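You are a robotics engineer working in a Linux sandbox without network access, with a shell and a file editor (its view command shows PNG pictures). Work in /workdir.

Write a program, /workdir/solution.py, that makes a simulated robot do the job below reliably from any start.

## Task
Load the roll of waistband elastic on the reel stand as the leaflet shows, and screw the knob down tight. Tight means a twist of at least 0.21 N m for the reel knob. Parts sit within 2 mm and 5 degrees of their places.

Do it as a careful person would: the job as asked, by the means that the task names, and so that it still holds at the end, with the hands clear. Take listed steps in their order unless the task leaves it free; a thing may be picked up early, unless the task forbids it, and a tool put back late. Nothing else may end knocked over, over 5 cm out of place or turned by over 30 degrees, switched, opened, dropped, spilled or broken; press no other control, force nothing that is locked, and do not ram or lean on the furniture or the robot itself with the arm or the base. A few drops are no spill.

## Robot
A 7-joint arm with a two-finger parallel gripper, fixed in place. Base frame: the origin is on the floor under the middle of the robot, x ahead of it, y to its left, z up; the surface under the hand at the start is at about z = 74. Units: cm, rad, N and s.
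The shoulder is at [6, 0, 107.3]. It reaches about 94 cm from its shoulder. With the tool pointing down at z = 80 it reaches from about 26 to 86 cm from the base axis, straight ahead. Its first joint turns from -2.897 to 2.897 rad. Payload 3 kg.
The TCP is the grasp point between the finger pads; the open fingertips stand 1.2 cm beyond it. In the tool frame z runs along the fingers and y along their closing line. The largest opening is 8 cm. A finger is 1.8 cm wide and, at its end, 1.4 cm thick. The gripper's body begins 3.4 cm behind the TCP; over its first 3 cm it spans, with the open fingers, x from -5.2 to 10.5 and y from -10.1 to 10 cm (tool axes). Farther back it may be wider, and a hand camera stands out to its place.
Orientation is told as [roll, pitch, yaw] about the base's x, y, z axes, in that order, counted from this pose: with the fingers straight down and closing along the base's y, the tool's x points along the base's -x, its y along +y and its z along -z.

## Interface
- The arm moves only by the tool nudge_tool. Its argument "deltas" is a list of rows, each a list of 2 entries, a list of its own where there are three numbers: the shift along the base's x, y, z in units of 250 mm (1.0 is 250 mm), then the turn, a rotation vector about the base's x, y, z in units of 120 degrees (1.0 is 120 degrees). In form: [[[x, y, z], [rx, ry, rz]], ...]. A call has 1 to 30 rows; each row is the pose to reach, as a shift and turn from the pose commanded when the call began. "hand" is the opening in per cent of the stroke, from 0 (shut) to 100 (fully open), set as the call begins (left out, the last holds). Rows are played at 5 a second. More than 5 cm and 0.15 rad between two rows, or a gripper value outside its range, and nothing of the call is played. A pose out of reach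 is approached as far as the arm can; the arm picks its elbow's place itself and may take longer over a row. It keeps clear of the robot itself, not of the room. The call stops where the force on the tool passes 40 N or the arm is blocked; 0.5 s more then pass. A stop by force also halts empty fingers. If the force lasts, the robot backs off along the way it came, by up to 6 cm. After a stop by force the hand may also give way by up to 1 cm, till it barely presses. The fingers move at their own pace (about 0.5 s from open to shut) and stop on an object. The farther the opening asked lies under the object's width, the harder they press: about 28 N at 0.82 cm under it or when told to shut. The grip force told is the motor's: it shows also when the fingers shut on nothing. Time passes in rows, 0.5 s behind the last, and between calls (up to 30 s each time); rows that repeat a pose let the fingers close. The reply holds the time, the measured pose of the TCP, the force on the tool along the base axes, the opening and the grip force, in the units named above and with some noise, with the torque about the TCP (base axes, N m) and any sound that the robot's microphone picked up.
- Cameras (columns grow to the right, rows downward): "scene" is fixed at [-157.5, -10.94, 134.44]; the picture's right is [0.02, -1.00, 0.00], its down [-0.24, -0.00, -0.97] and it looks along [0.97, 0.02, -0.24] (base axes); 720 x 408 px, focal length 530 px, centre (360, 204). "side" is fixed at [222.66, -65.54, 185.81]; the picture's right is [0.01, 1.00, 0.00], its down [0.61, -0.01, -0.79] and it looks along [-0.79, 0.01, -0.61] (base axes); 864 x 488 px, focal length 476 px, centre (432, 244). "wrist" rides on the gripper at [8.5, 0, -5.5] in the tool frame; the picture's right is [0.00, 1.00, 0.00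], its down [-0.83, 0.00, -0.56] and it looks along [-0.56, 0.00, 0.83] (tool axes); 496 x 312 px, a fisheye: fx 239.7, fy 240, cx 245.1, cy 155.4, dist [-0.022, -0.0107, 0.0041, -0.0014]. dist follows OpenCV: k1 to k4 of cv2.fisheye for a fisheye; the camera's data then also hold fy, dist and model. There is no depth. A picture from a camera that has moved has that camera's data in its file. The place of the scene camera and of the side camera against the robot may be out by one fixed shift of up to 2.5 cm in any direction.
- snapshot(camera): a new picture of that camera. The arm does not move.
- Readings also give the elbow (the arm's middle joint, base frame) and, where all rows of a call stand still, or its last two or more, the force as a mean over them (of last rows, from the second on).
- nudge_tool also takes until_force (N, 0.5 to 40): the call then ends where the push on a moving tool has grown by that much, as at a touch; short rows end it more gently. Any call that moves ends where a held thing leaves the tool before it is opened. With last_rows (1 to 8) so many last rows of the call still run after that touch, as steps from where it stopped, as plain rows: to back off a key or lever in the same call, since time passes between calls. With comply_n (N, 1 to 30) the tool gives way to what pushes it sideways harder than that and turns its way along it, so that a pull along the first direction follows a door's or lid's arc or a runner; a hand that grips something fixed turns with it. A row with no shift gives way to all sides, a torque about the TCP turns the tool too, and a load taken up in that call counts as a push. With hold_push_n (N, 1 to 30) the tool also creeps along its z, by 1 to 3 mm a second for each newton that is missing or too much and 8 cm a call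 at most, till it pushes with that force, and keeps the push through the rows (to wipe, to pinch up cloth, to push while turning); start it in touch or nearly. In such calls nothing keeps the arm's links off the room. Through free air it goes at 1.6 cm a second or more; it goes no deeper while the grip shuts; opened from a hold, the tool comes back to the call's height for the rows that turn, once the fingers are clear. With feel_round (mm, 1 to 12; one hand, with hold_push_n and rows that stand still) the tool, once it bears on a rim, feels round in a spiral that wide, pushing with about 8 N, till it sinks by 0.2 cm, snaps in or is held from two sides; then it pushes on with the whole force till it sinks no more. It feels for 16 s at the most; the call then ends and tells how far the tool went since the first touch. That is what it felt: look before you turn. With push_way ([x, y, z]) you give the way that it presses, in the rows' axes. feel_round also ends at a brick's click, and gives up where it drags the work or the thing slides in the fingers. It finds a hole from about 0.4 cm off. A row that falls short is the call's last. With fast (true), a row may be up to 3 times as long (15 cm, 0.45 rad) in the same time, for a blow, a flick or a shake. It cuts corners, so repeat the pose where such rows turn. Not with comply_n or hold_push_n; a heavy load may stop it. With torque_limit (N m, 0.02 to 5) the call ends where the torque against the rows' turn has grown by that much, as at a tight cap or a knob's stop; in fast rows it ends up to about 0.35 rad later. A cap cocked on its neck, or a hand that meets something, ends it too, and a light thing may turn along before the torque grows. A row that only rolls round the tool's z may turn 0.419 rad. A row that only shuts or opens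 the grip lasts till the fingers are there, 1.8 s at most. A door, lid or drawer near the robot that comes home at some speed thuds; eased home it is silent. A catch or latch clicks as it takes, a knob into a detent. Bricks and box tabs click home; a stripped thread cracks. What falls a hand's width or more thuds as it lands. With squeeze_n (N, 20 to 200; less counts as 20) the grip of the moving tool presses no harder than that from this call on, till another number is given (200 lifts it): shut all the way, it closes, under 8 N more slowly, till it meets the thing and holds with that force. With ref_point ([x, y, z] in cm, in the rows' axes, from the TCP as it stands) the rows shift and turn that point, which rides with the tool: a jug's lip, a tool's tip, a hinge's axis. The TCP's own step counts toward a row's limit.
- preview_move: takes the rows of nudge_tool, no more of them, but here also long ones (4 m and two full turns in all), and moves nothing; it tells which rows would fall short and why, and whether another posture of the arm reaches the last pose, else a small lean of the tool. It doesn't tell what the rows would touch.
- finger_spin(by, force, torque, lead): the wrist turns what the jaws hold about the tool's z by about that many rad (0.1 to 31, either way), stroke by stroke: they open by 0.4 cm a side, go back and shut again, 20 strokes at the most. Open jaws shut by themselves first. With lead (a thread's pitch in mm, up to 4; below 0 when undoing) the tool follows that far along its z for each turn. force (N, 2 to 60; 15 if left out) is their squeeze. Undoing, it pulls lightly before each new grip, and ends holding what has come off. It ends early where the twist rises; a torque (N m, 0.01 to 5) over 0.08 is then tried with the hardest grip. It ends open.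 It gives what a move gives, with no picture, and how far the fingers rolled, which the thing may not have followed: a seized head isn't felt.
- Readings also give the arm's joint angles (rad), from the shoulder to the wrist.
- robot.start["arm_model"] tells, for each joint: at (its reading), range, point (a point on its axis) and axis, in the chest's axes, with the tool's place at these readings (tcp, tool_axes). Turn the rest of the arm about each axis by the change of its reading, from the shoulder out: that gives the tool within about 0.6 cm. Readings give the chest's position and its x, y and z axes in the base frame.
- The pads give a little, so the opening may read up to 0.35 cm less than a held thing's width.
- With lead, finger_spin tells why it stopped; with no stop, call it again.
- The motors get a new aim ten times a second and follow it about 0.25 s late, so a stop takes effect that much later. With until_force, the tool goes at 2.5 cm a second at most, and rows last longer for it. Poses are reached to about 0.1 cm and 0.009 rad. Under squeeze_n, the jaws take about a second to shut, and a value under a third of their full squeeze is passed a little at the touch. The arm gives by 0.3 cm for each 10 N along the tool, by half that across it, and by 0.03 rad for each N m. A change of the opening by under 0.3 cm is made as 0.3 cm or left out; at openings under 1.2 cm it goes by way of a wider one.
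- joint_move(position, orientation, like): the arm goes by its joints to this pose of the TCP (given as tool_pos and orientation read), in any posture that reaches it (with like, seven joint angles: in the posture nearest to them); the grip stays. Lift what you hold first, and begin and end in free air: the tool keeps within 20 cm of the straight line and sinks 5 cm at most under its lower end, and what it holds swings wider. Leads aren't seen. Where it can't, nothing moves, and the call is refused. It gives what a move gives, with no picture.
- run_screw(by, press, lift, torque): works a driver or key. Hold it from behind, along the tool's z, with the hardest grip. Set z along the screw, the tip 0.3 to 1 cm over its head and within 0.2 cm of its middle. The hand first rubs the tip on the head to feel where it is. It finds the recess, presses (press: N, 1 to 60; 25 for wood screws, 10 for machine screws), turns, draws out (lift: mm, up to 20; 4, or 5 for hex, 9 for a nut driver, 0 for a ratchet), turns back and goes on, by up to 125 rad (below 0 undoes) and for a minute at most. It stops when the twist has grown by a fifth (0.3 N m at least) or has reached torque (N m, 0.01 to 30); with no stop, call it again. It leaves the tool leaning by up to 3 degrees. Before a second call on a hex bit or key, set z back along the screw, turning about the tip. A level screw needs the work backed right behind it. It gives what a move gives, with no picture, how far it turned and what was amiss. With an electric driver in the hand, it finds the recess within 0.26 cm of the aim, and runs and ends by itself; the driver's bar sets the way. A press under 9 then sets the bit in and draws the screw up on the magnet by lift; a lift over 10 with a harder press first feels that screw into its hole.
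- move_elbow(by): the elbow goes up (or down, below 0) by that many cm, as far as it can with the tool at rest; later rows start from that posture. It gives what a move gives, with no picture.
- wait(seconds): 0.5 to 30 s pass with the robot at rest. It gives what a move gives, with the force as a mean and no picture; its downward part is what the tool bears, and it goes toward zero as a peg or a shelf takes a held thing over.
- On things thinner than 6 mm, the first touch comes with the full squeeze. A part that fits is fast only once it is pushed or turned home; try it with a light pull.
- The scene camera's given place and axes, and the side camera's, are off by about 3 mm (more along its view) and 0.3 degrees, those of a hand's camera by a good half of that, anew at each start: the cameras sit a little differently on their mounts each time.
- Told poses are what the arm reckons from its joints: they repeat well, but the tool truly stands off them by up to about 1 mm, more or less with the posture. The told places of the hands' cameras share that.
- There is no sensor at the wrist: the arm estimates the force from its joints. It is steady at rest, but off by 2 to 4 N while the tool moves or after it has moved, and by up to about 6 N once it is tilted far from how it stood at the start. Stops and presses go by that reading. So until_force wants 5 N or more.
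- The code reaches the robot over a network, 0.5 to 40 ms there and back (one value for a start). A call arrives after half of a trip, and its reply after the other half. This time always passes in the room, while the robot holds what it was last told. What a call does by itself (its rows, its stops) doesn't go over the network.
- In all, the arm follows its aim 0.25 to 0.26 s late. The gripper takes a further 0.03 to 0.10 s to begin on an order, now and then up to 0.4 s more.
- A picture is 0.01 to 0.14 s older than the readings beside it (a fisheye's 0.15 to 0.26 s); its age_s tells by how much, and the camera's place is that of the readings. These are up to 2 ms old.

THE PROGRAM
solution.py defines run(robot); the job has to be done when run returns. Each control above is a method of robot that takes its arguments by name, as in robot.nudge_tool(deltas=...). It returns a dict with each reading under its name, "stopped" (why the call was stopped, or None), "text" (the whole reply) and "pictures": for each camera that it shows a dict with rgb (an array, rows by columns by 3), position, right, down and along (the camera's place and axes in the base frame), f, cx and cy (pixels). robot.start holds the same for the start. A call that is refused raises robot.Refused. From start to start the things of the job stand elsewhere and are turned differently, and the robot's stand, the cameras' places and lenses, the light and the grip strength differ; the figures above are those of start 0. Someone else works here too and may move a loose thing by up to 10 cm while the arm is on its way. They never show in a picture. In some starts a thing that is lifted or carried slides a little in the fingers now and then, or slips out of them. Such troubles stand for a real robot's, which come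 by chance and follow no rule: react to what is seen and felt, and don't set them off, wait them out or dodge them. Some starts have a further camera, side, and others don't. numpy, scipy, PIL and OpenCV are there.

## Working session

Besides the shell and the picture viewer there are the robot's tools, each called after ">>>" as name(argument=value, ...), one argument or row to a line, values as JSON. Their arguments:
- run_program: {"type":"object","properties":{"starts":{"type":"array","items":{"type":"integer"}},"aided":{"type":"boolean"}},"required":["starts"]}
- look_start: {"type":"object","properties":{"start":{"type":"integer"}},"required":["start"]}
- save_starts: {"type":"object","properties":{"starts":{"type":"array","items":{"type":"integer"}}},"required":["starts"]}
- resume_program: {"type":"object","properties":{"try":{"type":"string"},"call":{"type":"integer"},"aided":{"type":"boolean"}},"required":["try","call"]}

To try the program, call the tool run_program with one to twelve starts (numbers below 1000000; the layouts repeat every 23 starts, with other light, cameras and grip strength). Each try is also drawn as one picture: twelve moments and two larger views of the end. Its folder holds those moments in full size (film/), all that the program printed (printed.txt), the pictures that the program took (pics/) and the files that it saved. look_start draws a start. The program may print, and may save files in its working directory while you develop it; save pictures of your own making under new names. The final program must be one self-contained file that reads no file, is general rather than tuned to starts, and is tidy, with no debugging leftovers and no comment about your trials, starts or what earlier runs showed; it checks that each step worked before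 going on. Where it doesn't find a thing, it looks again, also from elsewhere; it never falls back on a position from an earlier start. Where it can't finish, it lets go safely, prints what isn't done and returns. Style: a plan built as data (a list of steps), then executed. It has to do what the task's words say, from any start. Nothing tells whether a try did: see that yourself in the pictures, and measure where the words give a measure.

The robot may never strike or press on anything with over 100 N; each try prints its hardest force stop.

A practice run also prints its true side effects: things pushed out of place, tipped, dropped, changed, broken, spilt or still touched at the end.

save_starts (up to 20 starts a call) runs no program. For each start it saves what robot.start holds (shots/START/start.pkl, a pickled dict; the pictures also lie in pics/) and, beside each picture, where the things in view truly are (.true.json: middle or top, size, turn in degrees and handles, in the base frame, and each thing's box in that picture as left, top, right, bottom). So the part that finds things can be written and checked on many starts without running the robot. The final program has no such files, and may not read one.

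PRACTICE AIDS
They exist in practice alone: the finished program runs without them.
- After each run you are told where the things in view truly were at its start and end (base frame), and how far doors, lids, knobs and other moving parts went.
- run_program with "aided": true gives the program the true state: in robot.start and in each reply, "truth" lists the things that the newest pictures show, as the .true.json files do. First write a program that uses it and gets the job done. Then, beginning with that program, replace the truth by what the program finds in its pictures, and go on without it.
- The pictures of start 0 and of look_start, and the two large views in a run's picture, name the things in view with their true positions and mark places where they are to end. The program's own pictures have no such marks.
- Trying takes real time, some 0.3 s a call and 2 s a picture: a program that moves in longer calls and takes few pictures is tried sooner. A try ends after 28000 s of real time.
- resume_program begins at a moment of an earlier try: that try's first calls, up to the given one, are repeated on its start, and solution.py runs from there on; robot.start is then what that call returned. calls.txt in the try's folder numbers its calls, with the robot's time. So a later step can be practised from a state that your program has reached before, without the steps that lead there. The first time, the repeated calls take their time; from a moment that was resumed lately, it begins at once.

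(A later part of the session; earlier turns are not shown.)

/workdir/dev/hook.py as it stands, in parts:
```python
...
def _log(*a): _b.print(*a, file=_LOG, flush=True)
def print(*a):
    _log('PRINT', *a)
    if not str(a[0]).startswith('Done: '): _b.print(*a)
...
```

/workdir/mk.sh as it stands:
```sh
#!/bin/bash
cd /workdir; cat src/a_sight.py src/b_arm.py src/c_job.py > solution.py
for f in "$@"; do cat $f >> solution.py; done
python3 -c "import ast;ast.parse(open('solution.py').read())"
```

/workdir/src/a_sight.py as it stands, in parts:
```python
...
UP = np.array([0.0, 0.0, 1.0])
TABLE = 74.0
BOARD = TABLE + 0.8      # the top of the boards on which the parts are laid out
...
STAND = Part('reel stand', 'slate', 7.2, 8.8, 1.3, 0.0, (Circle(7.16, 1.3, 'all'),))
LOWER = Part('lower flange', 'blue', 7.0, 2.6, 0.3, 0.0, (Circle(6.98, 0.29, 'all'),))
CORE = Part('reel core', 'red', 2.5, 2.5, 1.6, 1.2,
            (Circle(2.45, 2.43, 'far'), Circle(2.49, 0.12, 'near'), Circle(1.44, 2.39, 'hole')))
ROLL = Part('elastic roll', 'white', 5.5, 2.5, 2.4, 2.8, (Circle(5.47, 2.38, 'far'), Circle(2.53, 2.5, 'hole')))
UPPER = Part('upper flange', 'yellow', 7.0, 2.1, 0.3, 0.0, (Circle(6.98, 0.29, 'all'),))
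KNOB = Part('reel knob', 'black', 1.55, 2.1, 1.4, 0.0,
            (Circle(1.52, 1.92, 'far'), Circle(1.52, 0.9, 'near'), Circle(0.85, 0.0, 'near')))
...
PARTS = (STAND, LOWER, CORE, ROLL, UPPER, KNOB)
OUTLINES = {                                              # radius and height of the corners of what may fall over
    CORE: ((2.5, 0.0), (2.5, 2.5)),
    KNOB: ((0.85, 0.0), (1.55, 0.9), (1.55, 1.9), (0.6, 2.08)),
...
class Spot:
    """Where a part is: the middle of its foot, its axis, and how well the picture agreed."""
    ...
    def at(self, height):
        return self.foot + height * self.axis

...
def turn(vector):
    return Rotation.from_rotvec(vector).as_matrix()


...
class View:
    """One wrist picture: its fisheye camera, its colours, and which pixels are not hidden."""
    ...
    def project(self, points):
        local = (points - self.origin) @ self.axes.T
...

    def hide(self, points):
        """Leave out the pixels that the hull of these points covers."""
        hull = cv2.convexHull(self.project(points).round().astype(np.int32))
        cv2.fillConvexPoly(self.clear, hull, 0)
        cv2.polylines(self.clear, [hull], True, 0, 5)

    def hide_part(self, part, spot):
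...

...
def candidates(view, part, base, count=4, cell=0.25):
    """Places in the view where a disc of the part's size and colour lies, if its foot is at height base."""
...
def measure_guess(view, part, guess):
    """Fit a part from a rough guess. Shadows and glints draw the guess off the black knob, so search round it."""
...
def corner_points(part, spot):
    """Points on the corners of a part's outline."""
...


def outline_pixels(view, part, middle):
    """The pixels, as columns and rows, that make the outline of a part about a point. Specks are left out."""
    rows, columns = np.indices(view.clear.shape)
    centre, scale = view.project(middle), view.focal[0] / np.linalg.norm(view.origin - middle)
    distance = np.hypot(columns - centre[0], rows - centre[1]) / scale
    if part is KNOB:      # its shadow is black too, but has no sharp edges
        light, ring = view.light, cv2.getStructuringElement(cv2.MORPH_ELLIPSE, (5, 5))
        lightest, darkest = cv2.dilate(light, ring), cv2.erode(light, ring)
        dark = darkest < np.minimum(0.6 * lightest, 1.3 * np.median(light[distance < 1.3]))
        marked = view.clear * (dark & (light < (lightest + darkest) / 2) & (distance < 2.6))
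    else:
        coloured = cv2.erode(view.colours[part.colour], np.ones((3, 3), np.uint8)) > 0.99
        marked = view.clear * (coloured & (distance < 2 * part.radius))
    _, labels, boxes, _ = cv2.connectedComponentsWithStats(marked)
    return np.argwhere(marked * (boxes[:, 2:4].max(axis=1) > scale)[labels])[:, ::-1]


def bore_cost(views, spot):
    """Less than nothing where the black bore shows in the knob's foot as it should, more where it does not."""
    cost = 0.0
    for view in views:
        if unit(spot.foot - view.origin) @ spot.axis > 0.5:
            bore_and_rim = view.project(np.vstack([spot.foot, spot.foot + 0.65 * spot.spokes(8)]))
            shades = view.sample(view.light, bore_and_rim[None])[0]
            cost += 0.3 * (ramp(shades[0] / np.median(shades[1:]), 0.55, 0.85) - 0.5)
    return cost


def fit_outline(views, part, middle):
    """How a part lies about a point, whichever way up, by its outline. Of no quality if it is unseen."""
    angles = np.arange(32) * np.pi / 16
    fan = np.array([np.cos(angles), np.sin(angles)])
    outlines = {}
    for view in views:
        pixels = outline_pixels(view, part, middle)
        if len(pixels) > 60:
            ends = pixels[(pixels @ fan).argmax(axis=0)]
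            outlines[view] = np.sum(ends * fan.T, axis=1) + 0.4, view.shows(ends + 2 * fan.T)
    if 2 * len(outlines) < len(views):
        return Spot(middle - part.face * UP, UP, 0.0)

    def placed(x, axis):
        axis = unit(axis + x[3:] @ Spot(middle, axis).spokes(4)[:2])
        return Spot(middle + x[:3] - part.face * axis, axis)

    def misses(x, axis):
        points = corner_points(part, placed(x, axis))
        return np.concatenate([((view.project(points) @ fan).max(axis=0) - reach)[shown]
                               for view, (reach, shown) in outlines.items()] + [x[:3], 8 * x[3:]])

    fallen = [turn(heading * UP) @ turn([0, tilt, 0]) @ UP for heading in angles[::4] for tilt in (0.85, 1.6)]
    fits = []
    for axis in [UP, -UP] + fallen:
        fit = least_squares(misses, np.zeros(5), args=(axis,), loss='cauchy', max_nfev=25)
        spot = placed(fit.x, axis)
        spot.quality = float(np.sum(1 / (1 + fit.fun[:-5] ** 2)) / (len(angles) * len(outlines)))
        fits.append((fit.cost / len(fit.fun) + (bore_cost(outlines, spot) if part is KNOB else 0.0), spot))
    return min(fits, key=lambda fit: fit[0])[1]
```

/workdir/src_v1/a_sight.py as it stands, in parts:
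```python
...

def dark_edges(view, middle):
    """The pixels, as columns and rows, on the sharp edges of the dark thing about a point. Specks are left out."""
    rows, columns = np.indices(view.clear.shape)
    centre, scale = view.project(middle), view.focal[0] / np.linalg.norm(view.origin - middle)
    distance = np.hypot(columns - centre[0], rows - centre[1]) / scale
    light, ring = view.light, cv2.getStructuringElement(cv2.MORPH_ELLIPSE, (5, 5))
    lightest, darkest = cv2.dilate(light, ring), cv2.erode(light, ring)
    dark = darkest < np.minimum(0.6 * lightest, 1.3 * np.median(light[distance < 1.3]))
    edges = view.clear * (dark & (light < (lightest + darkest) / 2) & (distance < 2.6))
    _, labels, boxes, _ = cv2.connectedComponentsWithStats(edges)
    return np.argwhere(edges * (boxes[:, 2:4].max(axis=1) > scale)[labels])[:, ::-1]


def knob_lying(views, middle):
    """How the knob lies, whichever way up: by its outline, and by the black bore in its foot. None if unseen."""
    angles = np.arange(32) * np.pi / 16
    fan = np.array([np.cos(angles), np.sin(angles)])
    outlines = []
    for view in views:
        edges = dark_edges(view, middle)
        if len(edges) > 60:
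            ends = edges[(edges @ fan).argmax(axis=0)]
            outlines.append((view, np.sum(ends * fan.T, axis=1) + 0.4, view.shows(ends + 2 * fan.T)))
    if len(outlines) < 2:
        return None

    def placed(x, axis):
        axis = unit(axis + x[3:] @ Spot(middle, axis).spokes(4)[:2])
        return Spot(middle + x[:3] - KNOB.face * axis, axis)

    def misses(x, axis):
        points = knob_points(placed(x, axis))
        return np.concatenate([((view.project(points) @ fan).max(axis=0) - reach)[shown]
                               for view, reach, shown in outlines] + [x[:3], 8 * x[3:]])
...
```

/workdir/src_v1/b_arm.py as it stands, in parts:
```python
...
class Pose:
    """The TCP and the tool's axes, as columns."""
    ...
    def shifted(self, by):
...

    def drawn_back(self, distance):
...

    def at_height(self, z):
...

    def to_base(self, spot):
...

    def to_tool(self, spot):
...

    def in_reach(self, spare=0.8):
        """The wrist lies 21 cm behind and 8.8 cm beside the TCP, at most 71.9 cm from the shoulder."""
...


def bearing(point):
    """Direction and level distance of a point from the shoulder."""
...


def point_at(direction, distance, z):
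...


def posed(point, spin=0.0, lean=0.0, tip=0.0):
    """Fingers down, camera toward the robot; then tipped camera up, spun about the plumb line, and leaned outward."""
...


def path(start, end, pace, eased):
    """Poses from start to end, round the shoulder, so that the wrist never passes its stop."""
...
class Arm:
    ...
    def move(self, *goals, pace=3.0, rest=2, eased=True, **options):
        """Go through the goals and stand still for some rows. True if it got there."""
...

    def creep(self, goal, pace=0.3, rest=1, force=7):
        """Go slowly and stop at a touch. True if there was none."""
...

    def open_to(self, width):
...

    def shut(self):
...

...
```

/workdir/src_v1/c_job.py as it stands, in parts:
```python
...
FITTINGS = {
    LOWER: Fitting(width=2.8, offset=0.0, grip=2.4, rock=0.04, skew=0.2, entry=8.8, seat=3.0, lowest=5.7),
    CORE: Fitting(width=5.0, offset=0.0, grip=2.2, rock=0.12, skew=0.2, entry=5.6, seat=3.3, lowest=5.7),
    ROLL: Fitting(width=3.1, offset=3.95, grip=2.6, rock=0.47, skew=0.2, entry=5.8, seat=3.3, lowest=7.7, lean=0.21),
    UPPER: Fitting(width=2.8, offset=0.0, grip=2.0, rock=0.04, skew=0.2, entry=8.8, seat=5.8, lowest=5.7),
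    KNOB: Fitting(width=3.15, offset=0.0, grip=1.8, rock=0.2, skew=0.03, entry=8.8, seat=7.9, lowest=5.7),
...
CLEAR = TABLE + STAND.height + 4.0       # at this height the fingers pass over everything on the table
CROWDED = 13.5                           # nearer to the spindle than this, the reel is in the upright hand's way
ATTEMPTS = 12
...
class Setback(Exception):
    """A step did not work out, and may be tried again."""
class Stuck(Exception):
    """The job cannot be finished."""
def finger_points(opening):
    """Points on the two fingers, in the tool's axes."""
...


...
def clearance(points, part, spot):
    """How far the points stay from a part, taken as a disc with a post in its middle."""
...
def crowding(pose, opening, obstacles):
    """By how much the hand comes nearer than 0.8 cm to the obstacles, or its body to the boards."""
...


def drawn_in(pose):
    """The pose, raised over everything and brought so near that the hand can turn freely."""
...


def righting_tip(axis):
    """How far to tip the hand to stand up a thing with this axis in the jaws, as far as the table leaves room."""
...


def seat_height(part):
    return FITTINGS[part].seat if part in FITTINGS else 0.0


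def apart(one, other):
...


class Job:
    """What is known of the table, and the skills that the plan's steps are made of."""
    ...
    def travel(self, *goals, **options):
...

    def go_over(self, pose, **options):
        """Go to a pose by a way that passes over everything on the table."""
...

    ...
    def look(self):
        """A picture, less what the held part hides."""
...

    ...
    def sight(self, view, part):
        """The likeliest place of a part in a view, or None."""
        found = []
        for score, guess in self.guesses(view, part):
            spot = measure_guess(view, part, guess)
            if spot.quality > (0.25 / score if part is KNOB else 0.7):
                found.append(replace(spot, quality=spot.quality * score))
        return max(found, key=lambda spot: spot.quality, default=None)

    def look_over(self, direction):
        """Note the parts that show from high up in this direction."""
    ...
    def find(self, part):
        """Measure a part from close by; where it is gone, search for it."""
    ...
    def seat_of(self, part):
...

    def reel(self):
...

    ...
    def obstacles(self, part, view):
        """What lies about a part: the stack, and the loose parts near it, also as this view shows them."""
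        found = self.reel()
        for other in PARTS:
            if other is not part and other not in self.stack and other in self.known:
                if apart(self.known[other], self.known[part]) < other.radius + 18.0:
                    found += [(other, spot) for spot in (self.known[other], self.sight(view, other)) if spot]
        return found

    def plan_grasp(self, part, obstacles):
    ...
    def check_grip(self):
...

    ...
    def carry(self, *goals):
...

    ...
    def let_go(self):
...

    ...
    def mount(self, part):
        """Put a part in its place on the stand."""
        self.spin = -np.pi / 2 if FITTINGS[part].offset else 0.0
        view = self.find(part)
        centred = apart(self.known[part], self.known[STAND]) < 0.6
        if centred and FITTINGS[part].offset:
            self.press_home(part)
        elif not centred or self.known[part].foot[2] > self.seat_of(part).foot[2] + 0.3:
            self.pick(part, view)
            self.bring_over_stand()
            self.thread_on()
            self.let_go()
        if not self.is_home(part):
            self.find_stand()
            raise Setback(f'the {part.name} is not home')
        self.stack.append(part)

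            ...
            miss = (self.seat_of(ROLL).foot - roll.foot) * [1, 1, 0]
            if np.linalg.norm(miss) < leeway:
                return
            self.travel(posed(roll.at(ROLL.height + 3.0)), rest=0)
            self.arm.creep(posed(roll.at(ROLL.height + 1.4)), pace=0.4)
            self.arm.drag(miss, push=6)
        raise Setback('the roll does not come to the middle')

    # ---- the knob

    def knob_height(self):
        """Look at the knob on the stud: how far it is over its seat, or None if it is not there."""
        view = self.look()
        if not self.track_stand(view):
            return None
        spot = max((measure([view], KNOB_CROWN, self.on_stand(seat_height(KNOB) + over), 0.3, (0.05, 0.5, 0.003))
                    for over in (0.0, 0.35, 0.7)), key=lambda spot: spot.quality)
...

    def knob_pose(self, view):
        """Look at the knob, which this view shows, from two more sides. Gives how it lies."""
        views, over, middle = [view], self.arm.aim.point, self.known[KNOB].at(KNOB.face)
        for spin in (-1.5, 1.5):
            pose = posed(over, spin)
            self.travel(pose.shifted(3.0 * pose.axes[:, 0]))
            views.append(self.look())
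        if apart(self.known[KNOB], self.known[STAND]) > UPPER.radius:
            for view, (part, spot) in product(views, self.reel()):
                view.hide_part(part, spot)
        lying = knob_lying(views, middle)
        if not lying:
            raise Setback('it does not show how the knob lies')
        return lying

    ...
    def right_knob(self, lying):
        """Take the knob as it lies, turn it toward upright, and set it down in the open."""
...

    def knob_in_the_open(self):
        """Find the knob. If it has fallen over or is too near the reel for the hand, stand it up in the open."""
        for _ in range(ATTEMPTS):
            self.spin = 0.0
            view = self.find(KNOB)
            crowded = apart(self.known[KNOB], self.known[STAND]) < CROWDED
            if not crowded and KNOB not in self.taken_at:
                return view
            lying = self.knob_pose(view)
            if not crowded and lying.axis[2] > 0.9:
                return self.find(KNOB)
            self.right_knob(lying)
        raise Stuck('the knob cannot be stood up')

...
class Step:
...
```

```bash
cd /workdir && cat > dev/coreev.py <<'EOF'
import json, sys, time, numpy as np
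from PIL import Image
exec(open('src/a_sight.py').read())
np.set_printoptions(precision=2, suppress=True)
def load(n, gap=8.0):
    pic = json.load(open(n + '.json')); pic['rgb'] = np.asarray(Image.open(n + '.png').convert('RGB'))
    r, d, a = (np.array(pic[k]) for k in ('right', 'down', 'along'))
    cam = np.array([[0, 1, 0], [-0.83, 0, -0.56], [-0.56, 0, 0.83]])
    tool = np.array([r, d, a]).T @ cam
    tcp = np.array(pic['position']) - tool @ [8.5, 0, -5.5]
    return View(pic, tcp, tool, gap)
if __name__ == '__main__':
  for n in '041 053 055 068 070 072 075 078 080 083 085 088 090'.split():
    v = load('runs/054_start3014/pics/%s_wrist' % n)
    for level in (0.4, 3.3):
        for score, g in candidates(v, CORE, TABLE + level):
            s = measure_guess(v, CORE, g); t = time.time()
            o = fit_outline([v], CORE, g.at(CORE.face))
            print(n, level, 'score %.2f' % score, g.foot, 'circles q %.2f' % s.quality, '| outline q %.2f' % o.quality, o.at(1.25), o.axis, '%.1fs' % (time.time() - t))
EOF
python3 dev/coreev.py
```

```text
041 0.4 score 0.90 [39.37 67.02 74.4 ] circles q 0.95 | outline q 0.91 [39.38 67.31 75.18] [-0.08 -0.11  0.99] 0.7s
041 3.3 score 0.93 [38.67 65.93 77.3 ] circles q 0.95 | outline q 0.90 [39.36 67.26 75.25] [-0.1  -0.14  0.99] 0.9s
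053 0.4 score 0.66 [31.31 70.   74.4 ] circles q 0.98 | outline q 0.86 [30.45 68.96 77.87] [0.09 0.08 0.99] 0.6s
053 0.4 score 0.16 [32.81 73.25 74.4 ] circles q 0.44 | outline q 0.58 [31.14 70.06 76.63] [0.42 0.9  0.14] 0.8s
053 0.4 score 0.16 [37.56 78.25 74.4 ] circles q 0.38 | outline q 0.00 [37.56 78.25 75.65] [0. 0. 1.] 0.0s
053 0.4 score 0.15 [29.31 67.   74.4 ] circles q 0.29 | outline q 0.69 [30.37 68.77 77.94] [-0.26 -0.42 -0.87] 0.8s
053 3.3 score 0.85 [30.22 68.77 77.3 ] circles q 0.98 | outline q 0.86 [30.44 68.95 77.89] [0.09 0.08 0.99] 0.5s
053 3.3 score 0.16 [35.72 75.52 77.3 ] circles q 0.47 | outline q 0.41 [47.75 88.89 50.37] [0.44 0.64 0.63] 0.8s
055 0.4 score 0.71 [30.65 69.79 74.4 ] circles q 0.99 | outline q 0.86 [30.38 68.89 77.87] [ 0.01  0.04 -1.  ] 0.8s
055 0.4 score 0.21 [31.15 73.29 74.4 ] circles q 0.33 | outline q 0.62 [30.52 69.67 77.22] [0.17 0.98 0.06] 0.7s
055 3.3 score 0.88 [30.2 68.6 77.3] circles q 0.99 | outline q 0.87 [30.38 68.88 77.9 ] [-0.01 -0.05  1.  ] 0.6s
068 0.4 score 0.84 [34.5  66.75 74.4 ] circles q 0.48 | outline q 0.82 [34.37 66.83 75.51] [-0.97 -0.23 -0.04] 0.6s
068 3.3 score 0.84 [33.06 65.8  77.3 ] circles q 0.50 | outline q 0.82 [34.36 66.82 75.53] [-0.97 -0.23 -0.04] 0.8s
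070 0.4 score 0.87 [34.35 66.48 74.4 ] circles q 0.46 | outline q 0.88 [34.57 67.02 74.64] [0.97 0.25 0.03] 0.5s
070 3.3 score 0.84 [33.4  65.78 77.3 ] circles q 0.39 | outline q 0.88 [34.57 67.03 74.63] [-0.97 -0.25 -0.03] 0.6s
072 0.4 score 0.83 [34.28 66.8  74.4 ] circles q 0.62 | outline q 0.89 [35.68 68.82 72.51] [-0.98 -0.18 -0.05] 0.6s
072 0.4 score 0.55 [-18.22 107.05  74.4 ] circles q 0.65 | outline q 0.63 [-12.67  93.99  85.38] [-0.02  1.   -0.07] 0.7s
072 0.4 score 0.48 [-22.47 106.8   74.4 ] circles q 0.47 | outline q 0.38 [-22.28 103.22  79.95] [-0.07  1.   -0.06] 0.5s
072 0.4 score 0.30 [ 54.03 107.55  74.4 ] circles q 0.37 | outline q 0.00 [ 54.03 107.55  75.65] [0. 0. 1.] 0.0s
072 3.3 score 0.88 [32.98 64.56 77.3 ] circles q 0.58 | outline q 0.90 [35.8  69.01 72.23] [-0.98 -0.18 -0.04] 0.6s
072 3.3 score 0.58 [-16.02 102.31  77.3 ] circles q 0.57 | outline q 0.62 [-9.53 87.88 89.22] [-0.02  0.04 -1.  ] 1.0s
072 3.3 score 0.48 [-19.52 102.31  77.3 ] circles q 0.42 | outline q 0.37 [-19.01  98.24  83.13] [-0.1   0.99 -0.05] 0.8s
072 3.3 score 0.28 [ 51.73 102.56  77.3 ] circles q 0.37 | outline q 0.00 [ 51.73 102.56  78.55] [0. 0. 1.] 0.0s
075 0.4 score 0.71 [34.14 66.98 74.4 ] circles q 0.62 | outline q 0.84 [34.52 70.56 71.19] [-0.97 -0.02 -0.25] 0.6s
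075 0.4 score 0.63 [91.14 82.23 74.4 ] circles q 0.44 | outline q 0.00 [91.14 82.23 75.65] [0. 0. 1.] 0.0s
075 0.4 score 0.32 [ 58.89 105.23  74.4 ] circles q 0.43 | outline q 0.57 [ 59.01 105.48  78.57] [-0.05 -1.   -0.06] 0.7s
075 0.4 score 0.21 [35.64 63.73 74.4 ] circles q 0.48 | outline q 0.84 [34.54 70.75 70.98] [0.97 0.01 0.26] 0.7s
075 3.3 score 0.70 [34.05 64.41 77.3 ] circles q 0.60 | outline q 0.84 [34.48 70.82 70.87] [-0.97 -0.22 -0.03] 0.6s
075 3.3 score 0.57 [87.05 78.66 77.3 ] circles q 0.46 | outline q 0.00 [87.05 78.66 78.55] [0. 0. 1.] 0.0s
075 3.3 score 0.31 [55.05 98.16 77.3 ] circles q 0.44 | outline q 0.47 [55.86 97.99 81.97] [0.52 0.55 0.65] 0.7s
075 3.3 score 0.19 [82.3  -5.59 77.3 ] circles q 0.62 | outline q 0.00 [82.3  -5.59 78.55] [0. 0. 1.] 0.0s
078 0.4 score 0.70 [33.36 65.9  74.4 ] circles q 0.57 | outline q 0.80 [33.95 66.5  76.09] [-0.57 -0.48  0.67] 0.9s
078 0.4 score 0.52 [-41.64  39.9   74.4 ] circles q 0.50 | outline q 0.00 [-41.64  39.9   75.65] [0. 0. 1.] 0.0s
078 0.4 score 0.45 [36.11 68.15 74.4 ] circles q 0.49 | outline q 0.92 [36.02 68.06 73.72] [-0.55 -0.52  0.66] 0.8s
078 0.4 score 0.40 [-42.64 103.9   74.4 ] circles q 0.52 | outline q 0.45 [-41.33 107.17  76.4 ] [-0.64 -0.73 -0.24] 0.8s
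078 3.3 score 0.77 [31.2  64.38 77.3 ] circles q 0.44 | outline q 0.88 [37.66 69.2  71.9 ] [ 0.03 -0.03  1.  ] 0.9s
078 3.3 score 0.50 [-38.8   39.63  77.3 ] circles q 0.53 | outline q 0.00 [-38.8   39.63  78.55] [0. 0. 1.] 0.0s
078 3.3 score 0.39 [-39.8   99.63  77.3 ] circles q 0.47 | outline q 0.45 [-37.07 100.17  80.89] [-0.63 -0.74 -0.24] 0.8s
078 3.3 score 0.38 [-25.8  102.63  77.3 ] circles q 0.54 | outline q 0.59 [-22.47  91.27  87.3 ] [-0.04  1.   -0.07] 1.0s
080 0.4 score 0.73 [33.89 66.52 74.4 ] circles q 0.62 | outline q 0.87 [34.49 66.59 75.67] [-0.7  -0.09  0.71] 0.7s
080 0.4 score 0.39 [-22.11 107.77  74.4 ] circles q 0.63 | outline q 0.51 [-21.76 107.15  78.58] [-0.9  -0.44 -0.02] 1.0s
080 0.4 score 0.28 [-25.61 114.02  74.4 ] circles q 0.52 | outline q 0.36 [-24.73 113.83  73.63] [-0.99 -0.11 -0.02] 0.7s
080 0.4 score 0.26 [37.39 67.02 74.4 ] circles q 0.43 | outline q 0.91 [35.6  66.85 74.56] [-0.66 -0.04  0.75] 0.6s
080 3.3 score 0.81 [31.31 65.97 77.3 ] circles q 0.40 | outline q 0.88 [37.21 67.26 73.  ] [-0.53  0.47  0.7 ] 0.7s
080 3.3 score 0.37 [-20.19 103.72  77.3 ] circles q 0.53 | outline q 0.55 [-18.86 100.62  83.24] [-0.91 -0.42 -0.02] 0.9s
080 3.3 score 0.30 [-23.44 109.22  77.3 ] circles q 0.43 | outline q 0.36 [-22.47 108.96  77.13] [-0.97 -0.23  0.01] 0.7s
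080 3.3 score 0.17 [34.81 66.47 77.3 ] circles q 0.32 | outline q 0.87 [36.7  67.15 73.49] [-0.99 -0.09 -0.08] 0.8s
083 0.4 score 0.87 [34.23 66.45 74.4 ] circles q 0.55 | outline q 0.87 [34.99 67.18 73.92] [-0.97 -0.23 -0.05] 0.8s
083 0.4 score 0.48 [-16.77 107.7   74.4 ] circles q 0.56 | outline q 0.57 [-0.39 86.11 91.03] [-0.    0.78  0.63] 0.9s
083 0.4 score 0.42 [-10.02 107.7   74.4 ] circles q 0.36 | outline q 0.56 [-3.47 95.92 85.07] [ 0.02 -0.76  0.64] 0.9s
083 0.4 score 0.21 [-13.27 109.2   74.4 ] circles q 0.54 | outline q 0.66 [ 1.02 87.61 90.49] [-0.08  0.83  0.55] 0.8s
083 3.3 score 0.89 [33.19 65.7  77.3 ] circles q 0.43 | outline q 0.87 [35.01 67.2  73.84] [-0.97 -0.23 -0.05] 0.8s
083 3.3 score 0.46 [-13.31 103.45  77.3 ] circles q 0.53 | outline q 0.36 [-13.14 100.61  82.49] [-0.2   0.98 -0.06] 0.8s
083 3.3 score 0.46 [ -7.56 103.7   77.3 ] circles q 0.43 | outline q 0.62 [ 0.35 89.8  89.14] [-0.12  0.75  0.65] 1.0s
085 0.4 score 0.67 [33.79 66.77 74.4 ] circles q 0.57 | outline q 0.80 [33.67 67.46 74.28] [-0.95 -0.3  -0.08] 0.8s
085 0.4 score 0.47 [ 60.29 106.77  74.4 ] circles q 0.51 | outline q 0.67 [54.77 94.22 84.63] [ 0.03 -0.76  0.64] 1.0s
085 0.4 score 0.34 [ 55.79 106.52  74.4 ] circles q 0.43 | outline q 0.42 [ 58.34 106.57  77.77] [ 0.8  -0.11  0.59] 0.8s
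085 0.4 score 0.20 [90.54 86.27 74.4 ] circles q 0.39 | outline q 0.00 [90.54 86.27 75.65] [0. 0. 1.] 0.0s
085 3.3 score 0.64 [34.09 65.32 77.3 ] circles q 0.47 | outline q 0.80 [33.6  67.49 74.18] [ 0.92  0.38 -0.06] 1.0s
085 3.3 score 0.49 [ 58.34 101.82  77.3 ] circles q 0.60 | outline q 0.68 [53.53 91.22 86.36] [ 0.06 -0.77  0.63] 1.1s
085 3.3 score 0.42 [ 54.84 101.82  77.3 ] circles q 0.34 | outline q 0.41 [ 57.5  101.83  80.54] [ 0.82 -0.17  0.55] 0.5s
085 3.3 score 0.19 [86.34 82.82 77.3 ] circles q 0.41 | outline q 0.00 [86.34 82.82 78.55] [0. 0. 1.] 0.0s
088 0.4 score 0.75 [34.15 65.51 74.4 ] circles q 0.46 | outline q 0.71 [35.64 73.13 70.45] [-0.98 -0.21  0.02] 0.8s
088 0.4 score 0.31 [34.15 69.01 74.4 ] circles q 0.37 | outline q 0.71 [35.55 72.77 70.75] [-0.98 -0.2   0.02] 0.9s
088 0.4 score 0.17 [21.9  26.51 74.4 ] circles q 0.39 | outline q 0.00 [21.9  26.51 75.65] [0. 0. 1.] 0.0s
088 3.3 score 0.75 [33.38 62.37 77.3 ] circles q 0.39 | outline q 0.71 [35.7  73.38 70.23] [-0.98 -0.21  0.02] 0.8s
088 3.3 score 0.18 [22.38 26.12 77.3 ] circles q 0.40 | outline q 0.00 [22.38 26.12 78.55] [0. 0. 1.] 0.0s
090 0.4 score 0.66 [32.8  65.11 74.4 ] circles q 0.58 | outline q 0.85 [36.75 69.33 73.4 ] [ 0.   -0.07  1.  ] 0.6s
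090 0.4 score 0.63 [35.55 68.11 74.4 ] circles q 0.47 | outline q 0.89 [35.78 68.26 74.31] [-0.57 -0.53  0.63] 0.5s
090 0.4 score 0.20 [-20.95  25.86  74.4 ] circles q 0.38 | outline q 0.00 [-20.95  25.86  75.65] [0. 0. 1.] 0.0s
090 0.4 score 0.17 [-30.7   24.11  74.4 ] circles q 0.49 | outline q 0.00 [-30.7   24.11  75.65] [0. 0. 1.] 0.0s
090 3.3 score 0.72 [30.56 62.57 77.3 ] circles q 0.58 | outline q 0.87 [37.65 70.34 72.39] [-0.69 -0.72 -0.09] 0.8s
090 3.3 score 0.60 [32.81 65.32 77.3 ] circles q 0.57 | outline q 0.85 [36.91 69.5  73.24] [-0.   -0.08  1.  ] 0.8s
090 3.3 score 0.23 [-18.69  26.32  77.3 ] circles q 0.34 | outline q 0.00 [-18.69  26.32  78.55] [0. 0. 1.] 0.0s
090 3.3 score 0.16 [-27.94  24.82  77.3 ] circles q 0.45 | outline q 0.00 [-27.94  24.82  78.55] [0. 0. 1.] 0.0s
```

```bash
cd /workdir && python3 - <<'EOF'
p='src/a_sight.py'; s=open(p).read()
i=s.index('def outline_pixels('); j=s.index('def bore_cost(')
s=s[:i]+'''def dark_edges(view, middle):
    """The pixels on the sharp edges of the dark thing about a point. Specks are left out."""
    distance, scale = view.spread(middle)
    light, ring = view.light, cv2.getStructuringElement(cv2.MORPH_ELLIPSE, (5, 5))
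    lightest, darkest = cv2.dilate(light, ring), cv2.erode(light, ring)
    dark = darkest < np.minimum(0.6 * lightest, 1.3 * np.median(light[distance < 1.3]))
    edges = view.clear * (dark & (light < (lightest + darkest) / 2) & (distance < 2.6))
    _, labels, boxes, _ = cv2.connectedComponentsWithStats(edges)
    return edges * (boxes[:, 2:4].max(axis=1) > scale)[labels]


def colour_patch(view, part, middle):
    """The pixels of the largest patch of the part's colour about a point."""
    patches = view.clear * ((view.colours[part.colour] > 0.99) & (view.spread(middle)[0] < 3 * part.radius))
    _, labels, boxes, _ = cv2.connectedComponentsWithStats(patches)
    return patches * (boxes[:, 4] == boxes[1:, 4].max(initial=0))[labels]


'''+s[j:]
s=s.replace("""        pixels = outline_pixels(view, part, middle)
""","""        pixels = np.argwhere(dark_edges(view, middle) if part is KNOB else colour_patch(view, part, middle))[:, ::-1]
""")
s=s.replace('''    def hide(self, points):''','''    def spread(self, point):
        """How far each pixel lies from a point, in cm at that point's depth, and the pixels to a cm there."""
        rows, columns = np.indices(self.clear.shape)
        centre, scale = self.project(point), self.focal[0] / np.linalg.norm(self.origin - point)
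        return np.hypot(columns - centre[0], rows - centre[1]) / scale, scale

    def hide(self, points):''')
s=s.replace('''whichever way up, by its outline. Of no quality if it is unseen."""''','''whichever way up, by its outline in two or more views. None if unseen."""''')
s=s.replace('''    if 2 * len(outlines) < len(views):
        return Spot(middle - part.face * UP, UP, 0.0)
''','''    if len(outlines) < 2:
        return None
''')
s=s.replace('''        spot.quality = float(np.sum(1 / (1 + fit.fun[:-5] ** 2)) / (len(angles) * len(outlines)))
''','')
s=s.replace("CORE: ((2.5, 0.0), (2.5, 2.5)),","CORE: ((2.47, 0.03), (2.47, 2.47)),")
open(p,'w').write(s)

p='src/c_job.py'; s=open(p).read()
s=s.replace('''def seat_height(part):''','''def held_as(part, pose, lying):
    """How a part would lie in the tool's axes. Either end of the core may be its top: the one sooner tipped up."""
    hold = pose.to_tool(lying)
    if part is CORE and hold.axis @ [0.22, 0.0, -0.98] < 0:
        return Spot(hold.at(part.height), -hold.axis)
    return hold


def seat_height(part):''')
s=s.replace('''        """The likeliest place of a part in a view, or None."""
''','''        """The likeliest place of a part in a view, or None. A fallen core shows by colour alone, with no quality."""
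''')
s=s.replace('''                found.append(replace(spot, quality=spot.quality * score))
''','''                found.append(replace(spot, quality=spot.quality * score))
            elif part is CORE and part in self.taken_at and score > 0.5:
                found.append(guess)
''')
s=s.replace('''        """What lies about a part: the stack, and the loose parts near it, also as this view shows them."""
        found = self.reel()
        for other in PARTS:
            if other is not part and other not in self.stack and other in self.known:
                if apart(self.known[other], self.known[part]) < other.radius + 18.0:
                    found += [(other, spot) for spot in (self.known[other], self.sight(view, other)) if spot]
        return found
''','''        """What lies about a part: the stack and the loose parts, the near ones also as this view shows them."""
        found = self.reel()
        for other, last in self.known.items():
            if other is not part and other not in self.stack:
                near = apart(last, self.known[part]) < other.radius + 18.0
                found += [(other, spot) for spot in (last, near and self.sight(view, other)) if spot]
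        return found
''')
s=s.replace('''        view = self.find(part)
        centred =''','''        view = self.core_laid_flat() if part is CORE else self.find(part)
        centred =''')
i=s.index('    # ---- the knob'); j=s.index('    def knob_pose('); k=s.index('    def knob_in_the_open(')
knob_head=s[i:j]
righting='''    # ---- what has fallen over

    def how_it_lies(self, part, view):
        """Look at a part, which this view shows, from two more sides. Gives how it lies."""
        views, over, middle = [view], self.arm.aim.point, self.known[part].at(part.face)
        for spin in (-1.5, 1.5):
            pose = posed(over, spin)
            self.travel(pose.shifted(3.0 * pose.axes[:, 0]))
            views.append(self.look())
        if apart(self.known[part], self.known[STAND]) > UPPER.radius + 2.5 * (part is CORE):
            for view, other in product(views, self.reel()):
                view.hide_part(*other)
        lying = fit_outline(views, part, middle)
        if not lying:
            raise Setback(f'it does not show how the {part.name} lies')
        return lying

    def plan_righting(self, part, lying, obstacles):
        """The grasp in reach that has room and lets the hand turn a part furthest toward upright."""
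        opening, floor = FITTINGS[part].opening, corner_points(part, lying)[:, 2].min()
        if floor > self.seat_of(ROLL).foot[2]:
            obstacles = obstacles[:1]
        cants = np.radians(np.arange(-30, 31, 10)) if part is CORE else [0.0]      # about its axis, to spare a finger
        options = []
        for spin, tip, cant in product(np.radians(np.arange(-100, 101, 5)), np.radians(np.arange(-25, 41, 5)), cants):
            for lean in np.radians(np.arange(0, 25, 3)):
                pose = posed(lying.at(part.face), spin, lean, tip)
                axis = held_as(part, pose, lying).axis
                if part is CORE and abs(axis[1]) > 0.15:
                    break
                pose = Pose(pose.point, turn(cant * lying.axis) @ pose.axes)
                pose = pose.at_height(max(pose.point[2], floor + 0.2 - (finger_points(opening) @ pose.axes[2]).min()))
                if pose.in_reach() and pose.drawn_back(4.5).in_reach():
                    tilt_left = abs(np.arctan2(axis[0], -axis[2]) - righting_tip(axis))
                    cost = tilt_left + 3 * abs(axis[1]) + lean + abs(cant) + 0.2 * abs(tip) + 0.05 * abs(spin)
                    options.append((cost + 4 * crowding(pose, opening, obstacles), pose))
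                    break
        if not options:
            raise Stuck(f'the {part.name} is out of reach')
        return min(options, key=lambda option: option[0])[1]

    def under_tcp(self, pose):
        """How far the held part and the fingers reach below the TCP in this pose."""
        return -(np.vstack([corner_points(self.held, self.hold), finger_points(self.arm.gap)]) @ pose.axes[2]).min()

    def plan_standing(self, obstacles):
        """The handiest pose that stands the held part up on a board, where parts lay or midway between them."""
        places = [(one + other) / 2 for one, other in combinations(self.laid_out.values(), 2)
                  if np.linalg.norm(one - other) < 28.0]
        if self.held is CORE:
            places += self.laid_out.values()
        options = []
        for place, spin in product(places, np.radians(np.arange(-90, 91, 15))):
            pose = posed(place, spin, tip=righting_tip(self.hold.axis))
            pose = pose.at_height(BOARD + 0.15 + self.under_tcp(pose))
            room = apart(Spot(place, UP), self.known[STAND])
            if pose.in_reach() and room > CROWDED + 1.5:
                effort = len(path(self.arm.aim, pose, 1.0, False)) + 2 * max(21.0 - room, 0.0)
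                options.append((effort + 100 * crowding(pose, self.arm.gap + 1.8, obstacles), pose))
        if not options:
            raise Stuck(f'there is no room to stand the {self.held.name} up')
        return min(options, key=lambda option: option[0])[1]

    def has_room(self, pose, obstacles):
        """Whether the hand and the held part keep off the obstacles and the boards in this pose."""
        corners = corner_points(self.held, pose.to_base(self.hold))
        return (pose.in_reach() and pose.point[2] - self.under_tcp(pose) > BOARD + 0.5
                and not crowding(pose, self.arm.gap, obstacles)
                and all(clearance(corners, *other) > 0 for other in obstacles))

    def low_way(self, goal, obstacles):
        """The lowest way to over the goal that has room."""
        start = self.arm.aim
        for rise in (2.0, 3.5, 5.0, 7.0):
            way = [start.drawn_back(rise), goal.shifted(rise * UP)]
            if all(self.has_room(pose, obstacles) for pose in path(*way, 1.0, False)):
                return way
        back = start.drawn_back(4.5)
        return [back, back.at_height(CLEAR), drawn_in(back), drawn_in(goal), goal.at_height(CLEAR)]

    def stand_up(self, part, lying, obstacles):
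        """Take a part as it lies, turn it toward upright, and set it down in the open."""
        grasp = self.plan_righting(part, lying, obstacles)
        before = grasp.drawn_back(4.5)
        self.travel(drawn_in(self.arm.aim), drawn_in(before), hand=FITTINGS[part].opening / 8 * 100)
        self.go_over(before, until_force=12)
        if not self.arm.creep(grasp, pace=0.2, rest=2) and np.linalg.norm(self.arm.pose.point - grasp.point) > 1.2:
            raise Setback(f'the fingers met something on the way to the {part.name}')
        self.arm.shut()
        self.held, self.hold = part, held_as(part, grasp, lying)
        self.taken_at.setdefault(part, grasp)
        self.check_grip()
        goal = self.plan_standing(obstacles)
        self.carry(*self.low_way(goal, obstacles))
        self.arm.creep(goal, pace=0.25)
        self.let_go()

    def core_laid_flat(self):
        """Find the core. If it stands on its rim or leans on something, lay it flat in the open."""
        for _ in range(ATTEMPTS):
            view = self.find(CORE)
            if self.known[CORE].quality or apart(self.known[CORE], self.known[STAND]) < CORE.radius:
                return view
            obstacles = self.obstacles(CORE, view)
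            self.stand_up(CORE, self.how_it_lies(CORE, view), obstacles)
        raise Stuck('the core cannot be laid flat')

'''
s=s[:i]+righting+knob_head+s[k:]
s=s.replace("lying = self.knob_pose(view)","lying = self.how_it_lies(KNOB, view)").replace("self.right_knob(lying)","self.stand_up(KNOB, lying, self.reel())")
open(p,'w').write(s)
EOF
./mk.sh dev/hook.py; grep -n "knob_points\|knob_lying\|knob_pose\|right_knob\|KNOB_OUTLINE" src/*.py
cat > dev/rimplan.py <<'EOF'
import time, numpy as np
exec(''.join(open('src/%s.py' % n).read() for n in ('a_sight', 'b_arm', 'c_job')))
np.set_printoptions(precision=2, suppress=True)
class R: start = dict(tool_pos=[40, 40, 100], orientation=[0, 0, 0], finger_gap=8)
g = np.random.default_rng(0)
for n in range(24):
    j = Job(R); d = g.uniform(60, 76)
    j.known[STAND] = Spot(point_at(1.0, d, TABLE), UP); j.stack = [STAND, LOWER]
    az, head = g.uniform(0, 2 * np.pi), g.uniform(0, np.pi / 2)
    rad = turn(az * UP) @ [1, 0, 0]; axis = turn(head * UP) @ rad
    top = n % 4 == 3
    ext = 1.25 * np.cos(head) + 2.5 * np.sin(head)
    dist = g.uniform(1.4 + ext, 6.5) if top else 7.2 + ext + g.uniform(0, 1.5)
    c = j.known[STAND].foot + dist * rad + (5.8 if top else 2.5) * UP
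    ly = Spot(c - 1.25 * axis, axis); t = time.time()
    try: p = j.plan_righting(CORE, ly, j.reel())
    except Stuck as e: print(e, bearing(c)[1]); continue
    a = held_as(CORE, p, ly).axis
    print('top' if top else 'tab', 'reach %.0f dist %.1f head %2.0f' % (bearing(c)[1], dist, np.degrees(head)), 'crowd %.2f' % crowding(p, 6.4, j.reel()), 'left %.0f' % np.degrees(abs(np.arctan2(a[0], -a[2]) - righting_tip(a))), 'ay %.2f' % a[1], 'cant %.0f' % np.degrees(np.arcsin(p.axes[2, 1])), 'dz %.1f' % (p.point[2] - c[2]), '%.1fs' % (time.time() - t))
EOF
python3 dev/rimplan.py
```

```text
tab reach 77 dist 8.6 head  4 crowd 0.08 left 47 ay 0.00 cant -20 dz 0.6 0.4s
tab reach 74 dist 11.1 head 55 crowd 0.01 left 25 ay -0.08 cant 20 dz 0.6 0.4s
tab reach 71 dist 10.0 head 73 crowd 0.15 left 40 ay -0.01 cant 30 dz 1.1 0.3s
top reach 77 dist 4.6 head 66 crowd 0.18 left 15 ay -0.05 cant 30 dz 1.3 0.4s
tab reach 67 dist 10.1 head 27 crowd 0.00 left 15 ay -0.06 cant 0 dz 0.0 0.3s
tab reach 71 dist 11.0 head 60 crowd 0.00 left 36 ay 0.01 cant 25 dz 0.8 0.3s
tab reach 72 dist 11.2 head 90 crowd 0.06 left 44 ay -0.03 cant -28 dz 1.0 0.4s
top reach 66 dist 5.1 head 62 crowd 0.04 left 40 ay -0.07 cant -10 dz 0.0 0.3s
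tab reach 53 dist 10.4 head 47 crowd 0.15 left 40 ay 0.01 cant -30 dz 1.1 0.3s
tab reach 67 dist 10.4 head 84 crowd 0.15 left 40 ay -0.01 cant 30 dz 1.1 0.3s
tab reach 75 dist 10.5 head 53 crowd 0.57 left 31 ay -0.09 cant 7 dz 0.0 0.4s
top reach 66 dist 5.3 head 20 crowd 0.00 left 25 ay -0.03 cant 0 dz 0.0 0.3s
tab reach 57 dist 10.3 head 71 crowd 0.13 left 35 ay -0.13 cant 30 dz 1.1 0.3s
tab reach 82 dist 9.8 head 30 crowd 0.46 left 29 ay 0.12 cant 19 dz 0.6 0.4s
tab reach 62 dist 9.3 head 21 crowd 0.00 left 25 ay -0.04 cant 0 dz 0.0 0.3s
top reach 71 dist 5.0 head  8 crowd 0.00 left 50 ay -0.02 cant 0 dz 0.0 0.3s
tab reach 54 dist 10.6 head 18 crowd 0.00 left 15 ay 0.02 cant 0 dz 0.0 0.3s
tab reach 77 dist 11.4 head 57 crowd 0.00 left 30 ay -0.09 cant 20 dz 0.5 0.4s
tab reach 71 dist 10.5 head 45 crowd 0.00 left 25 ay -0.08 cant 20 dz 0.6 0.3s
top reach 73 dist 5.1 head 85 crowd 1.28 left 15 ay -0.08 cant 30 dz 1.3 0.3s
tab reach 67 dist 11.1 head 48 crowd 0.00 left 30 ay -0.11 cant 0 dz 0.0 0.3s
tab reach 57 dist 11.4 head 64 crowd 0.27 left 25 ay -0.03 cant -20 dz 0.6 0.4s
tab reach 52 dist 11.3 head 83 crowd 0.16 left 40 ay 0.01 cant 30 dz 1.1 0.2s
top reach 59 dist 6.4 head 88 crowd 0.45 left 25 ay 0.05 cant 0 dz 0.0 0.3s
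```

```bash
cd /workdir && sed -i 's/np.radians(np.arange(-30, 31, 10)) if part is CORE/np.radians(np.arange(-24, 25, 8)) if part is CORE/' src/c_job.py && cat > dev/exp_rim.py <<'EOF'

_fit = fit_outline
def fit_outline(views, part, middle):
    s = _fit(views, part, middle); t = _T.get(part.name)
    _log('PRINT    LYING', s and (s.at(part.height / 2).round(2), 'tilt %.0f' % np.degrees(np.arccos(abs(s.axis[2]))), 'az %.0f' % np.degrees(np.arctan2(s.axis[1], s.axis[0]))), 'true', t and (t['centre'], t['tilt'], t['yaw']))
    return s
_RNG = [None]
def _topple(self, kind):
    self.spin = 0.0
    view = self.core_laid_flat(); t = _T['reel core']; _log('PRINT flat; true', t['centre'], t['tilt'])
    if _RNG[0] is None: _RNG[0] = np.random.default_rng(int(abs(self.arm.robot.start['tool_pos'][0]) * 100) + SEED)
    g = _RNG[0]; core = self.known[CORE]; obs = self.obstacles(CORE, view); stand = self.known[STAND].foot
    if apart(core, self.known[STAND]) < 3: return
    opts = [posed(core.at(1.9), s, tip=tp) for tp in (-0.44, -0.3, 0.0) for s in np.radians([0, 30, -30, 60, -60, 90, -90])]
    opts = [p for p in opts if p.in_reach() and p.drawn_back(4.5).in_reach()]
    if not opts: return
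    grasp = min(opts, key=lambda p: round(crowding(p, 6.4, obs), 1))
    self.go_over(grasp.drawn_back(4.5), hand=80); self.arm.creep(grasp, pace=0.4, rest=2); self.arm.shut()
    self.laid_out.setdefault(CORE, core.foot); self.taken_at.setdefault(CORE, grasp)
    self.held, self.hold = CORE, grasp.to_tool(core); self.check_grip()
    for n in range(3000):
        az = bearing(stand)[0] + g.uniform(0, 2 * np.pi)
        d = g.uniform(8.5, 13) if kind == 'rim' else g.uniform(3, 10)
        pose = posed(stand + d * np.array([np.cos(az), np.sin(az), 0]), g.uniform(-1.6, 1.6), tip=np.radians(50 if kind == 'rim' else g.uniform(0, 50)))
        pose = pose.at_height((BOARD + 0.6 + self.under_tcp(pose)) if kind == 'rim' else TABLE + g.uniform(7, 13))
        if all(self.has_room(q, obs) for q in (pose, pose.shifted(2 * UP), pose.shifted(4 * UP), pose.shifted(7 * UP))) and pose.at_height(CLEAR + 2).in_reach() and bearing(pose.point)[1] < 76: break
    else: raise Setback('no place')
    self.carry(self.arm.aim.drawn_back(3), self.arm.aim.drawn_back(3).at_height(CLEAR), drawn_in(self.arm.aim), drawn_in(pose), pose.at_height(CLEAR), pose.shifted(1.5 * UP))
    self.arm.creep(pose)
    self.known[CORE], self.held = Spot(np.r_[pose.point[:2], TABLE], UP), None
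    self.arm.open_to(6.4); self.arm.move(self.arm.aim.at_height(CLEAR + 2)); self.arm.move(drawn_in(self.arm.aim))
    t = _T['reel core']; _log('PRINT dropped', kind, 'true', t['centre'], t['tilt'], 'from stand %.1f' % np.linalg.norm((t['centre'] - stand)[:2]))
SEED = 1
PLAN = PLAN[:5] + list(Step('drop', _topple, (k,)) for k in ('rim', 'drop', 'rim', 'drop')) + PLAN[5:6]
EOF
./mk.sh dev/hook.py dev/exp_rim.py
```

```text
(no output)
```

>>> run_program(
  starts=[3014,3,10],
  aided=true,
)

```text
start 3014: the program ran to its end; ended at 318 s after 154 calls; force stops 0; side effects: none; picture: runs/055_start3014/film.png
truly, at the start (base frame, cm): reel stand middle [24.4, 69.8, 78.4], turned 0.0 degrees; lower flange middle [-2.5, 60.8, 76.1], turned 42.0 degrees; reel core middle [39.3, 67.0, 76.0], turned 121.0 degrees; elastic roll middle [41.2, 80.5, 76.0], turned 25.0 degrees; upper flange middle [4.5, 80.5, 75.8], turned 0.0 degrees; reel knob middle [47.6, 65.9, 75.8], turned -177.0 degrees
truly, at the end (base frame, cm): reel stand middle [24.4, 69.8, 78.4], turned 0.0 degrees; lower flange middle [24.4, 69.9, 78.3], turned 21.0 degrees; reel core middle [24.4, 69.9, 78.5], turned 43.0 degrees; elastic roll middle [41.2, 80.5, 76.0], turned 25.0 degrees; upper flange middle [4.5, 80.5, 75.8], turned 0.0 degrees; reel knob middle [47.6, 65.9, 75.8], turned -176.0 degrees; elastic board middle [44.5, 71.0, 74.4], turned 0.0 degrees; flange board middle [4.5, 72.5, 74.4], turned 0.0 degrees; leaflet middle [24.5, 99.5, 87.3], turned 0.0 degrees
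Trying again: the lower flange is not in the jaws.
Trying again: the lower flange is not in the jaws.

start 3: the program ran to its end; ended at 276 s after 127 calls; force stops 0; side effects: none; picture: runs/055_start3/film.png
truly, at the start (base frame, cm): reel stand middle [58.6, -23.5, 78.4], turned -97.0 degrees; lower flange middle [52.5, 3.9, 76.1], turned -94.0 degrees; reel core middle [54.8, -38.4, 76.0], turned 67.0 degrees; elastic roll middle [66.1, -51.3, 76.0], turned -72.0 degrees; upper flange middle [70.5, -4.5, 75.8], turned -90.0 degrees; reel knob middle [53.0, -46.8, 75.8], turned -93.0 degrees; flange board middle [62.5, -4.5, 74.4], turned -90.0 degrees
truly, at the end (base frame, cm): reel stand middle [58.6, -23.5, 78.4], turned -97.0 degrees; lower flange middle [58.6, -23.6, 78.3], turned -124.0 degrees; reel core middle [58.6, -23.5, 78.5], turned -126.0 degrees; elastic roll middle [66.1, -51.3, 76.0], turned -72.0 degrees; upper flange middle [70.5, -4.5, 75.8], turned -90.0 degrees; reel knob middle [52.9, -46.9, 75.8], turned -93.0 degrees; flange board middle [62.5, -4.5, 74.4], turned -90.0 degrees; elastic board middle [60.5, -44.0, 74.4], turned -93.0 degrees; leaflet middle [87.9, -36.6, 87.3], turned -88.0 degrees

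start 10: the program ran to its end; ended at 211 s after 93 calls; force stops 0; side effects: none; picture: runs/055_start10/film.png
truly, at the start (base frame, cm): reel stand middle [23.4, 74.8, 78.4], turned -10.0 degrees; lower flange middle [2.5, 61.8, 76.1], turned 145.0 degrees; reel core middle [38.6, 63.4, 76.0], turned 165.0 degrees; elastic roll middle [50.6, 74.5, 76.0], turned -27.0 degrees; upper flange middle [3.5, 80.5, 75.8], turned 1.0 degrees; reel knob middle [49.0, 63.5, 75.8], turned 0.0 degrees
truly, at the end (base frame, cm): reel stand middle [23.4, 74.8, 78.4], turned -10.0 degrees; lower flange middle [23.4, 74.9, 78.3], turned 128.0 degrees; reel core middle [-17.2, 2.8, 5.8], turned 176.0 degrees; elastic roll middle [50.6, 74.5, 76.0], turned -27.0 degrees; upper flange middle [3.5, 80.5, 75.8], turned 1.0 degrees; reel knob middle [49.0, 63.5, 75.8], turned 0.0 degrees; flange board middle [3.6, 72.5, 74.4], turned 1.0 degrees
Stopped: the reel core was not found. Not done: drop; drop; put the core over its hub.
```

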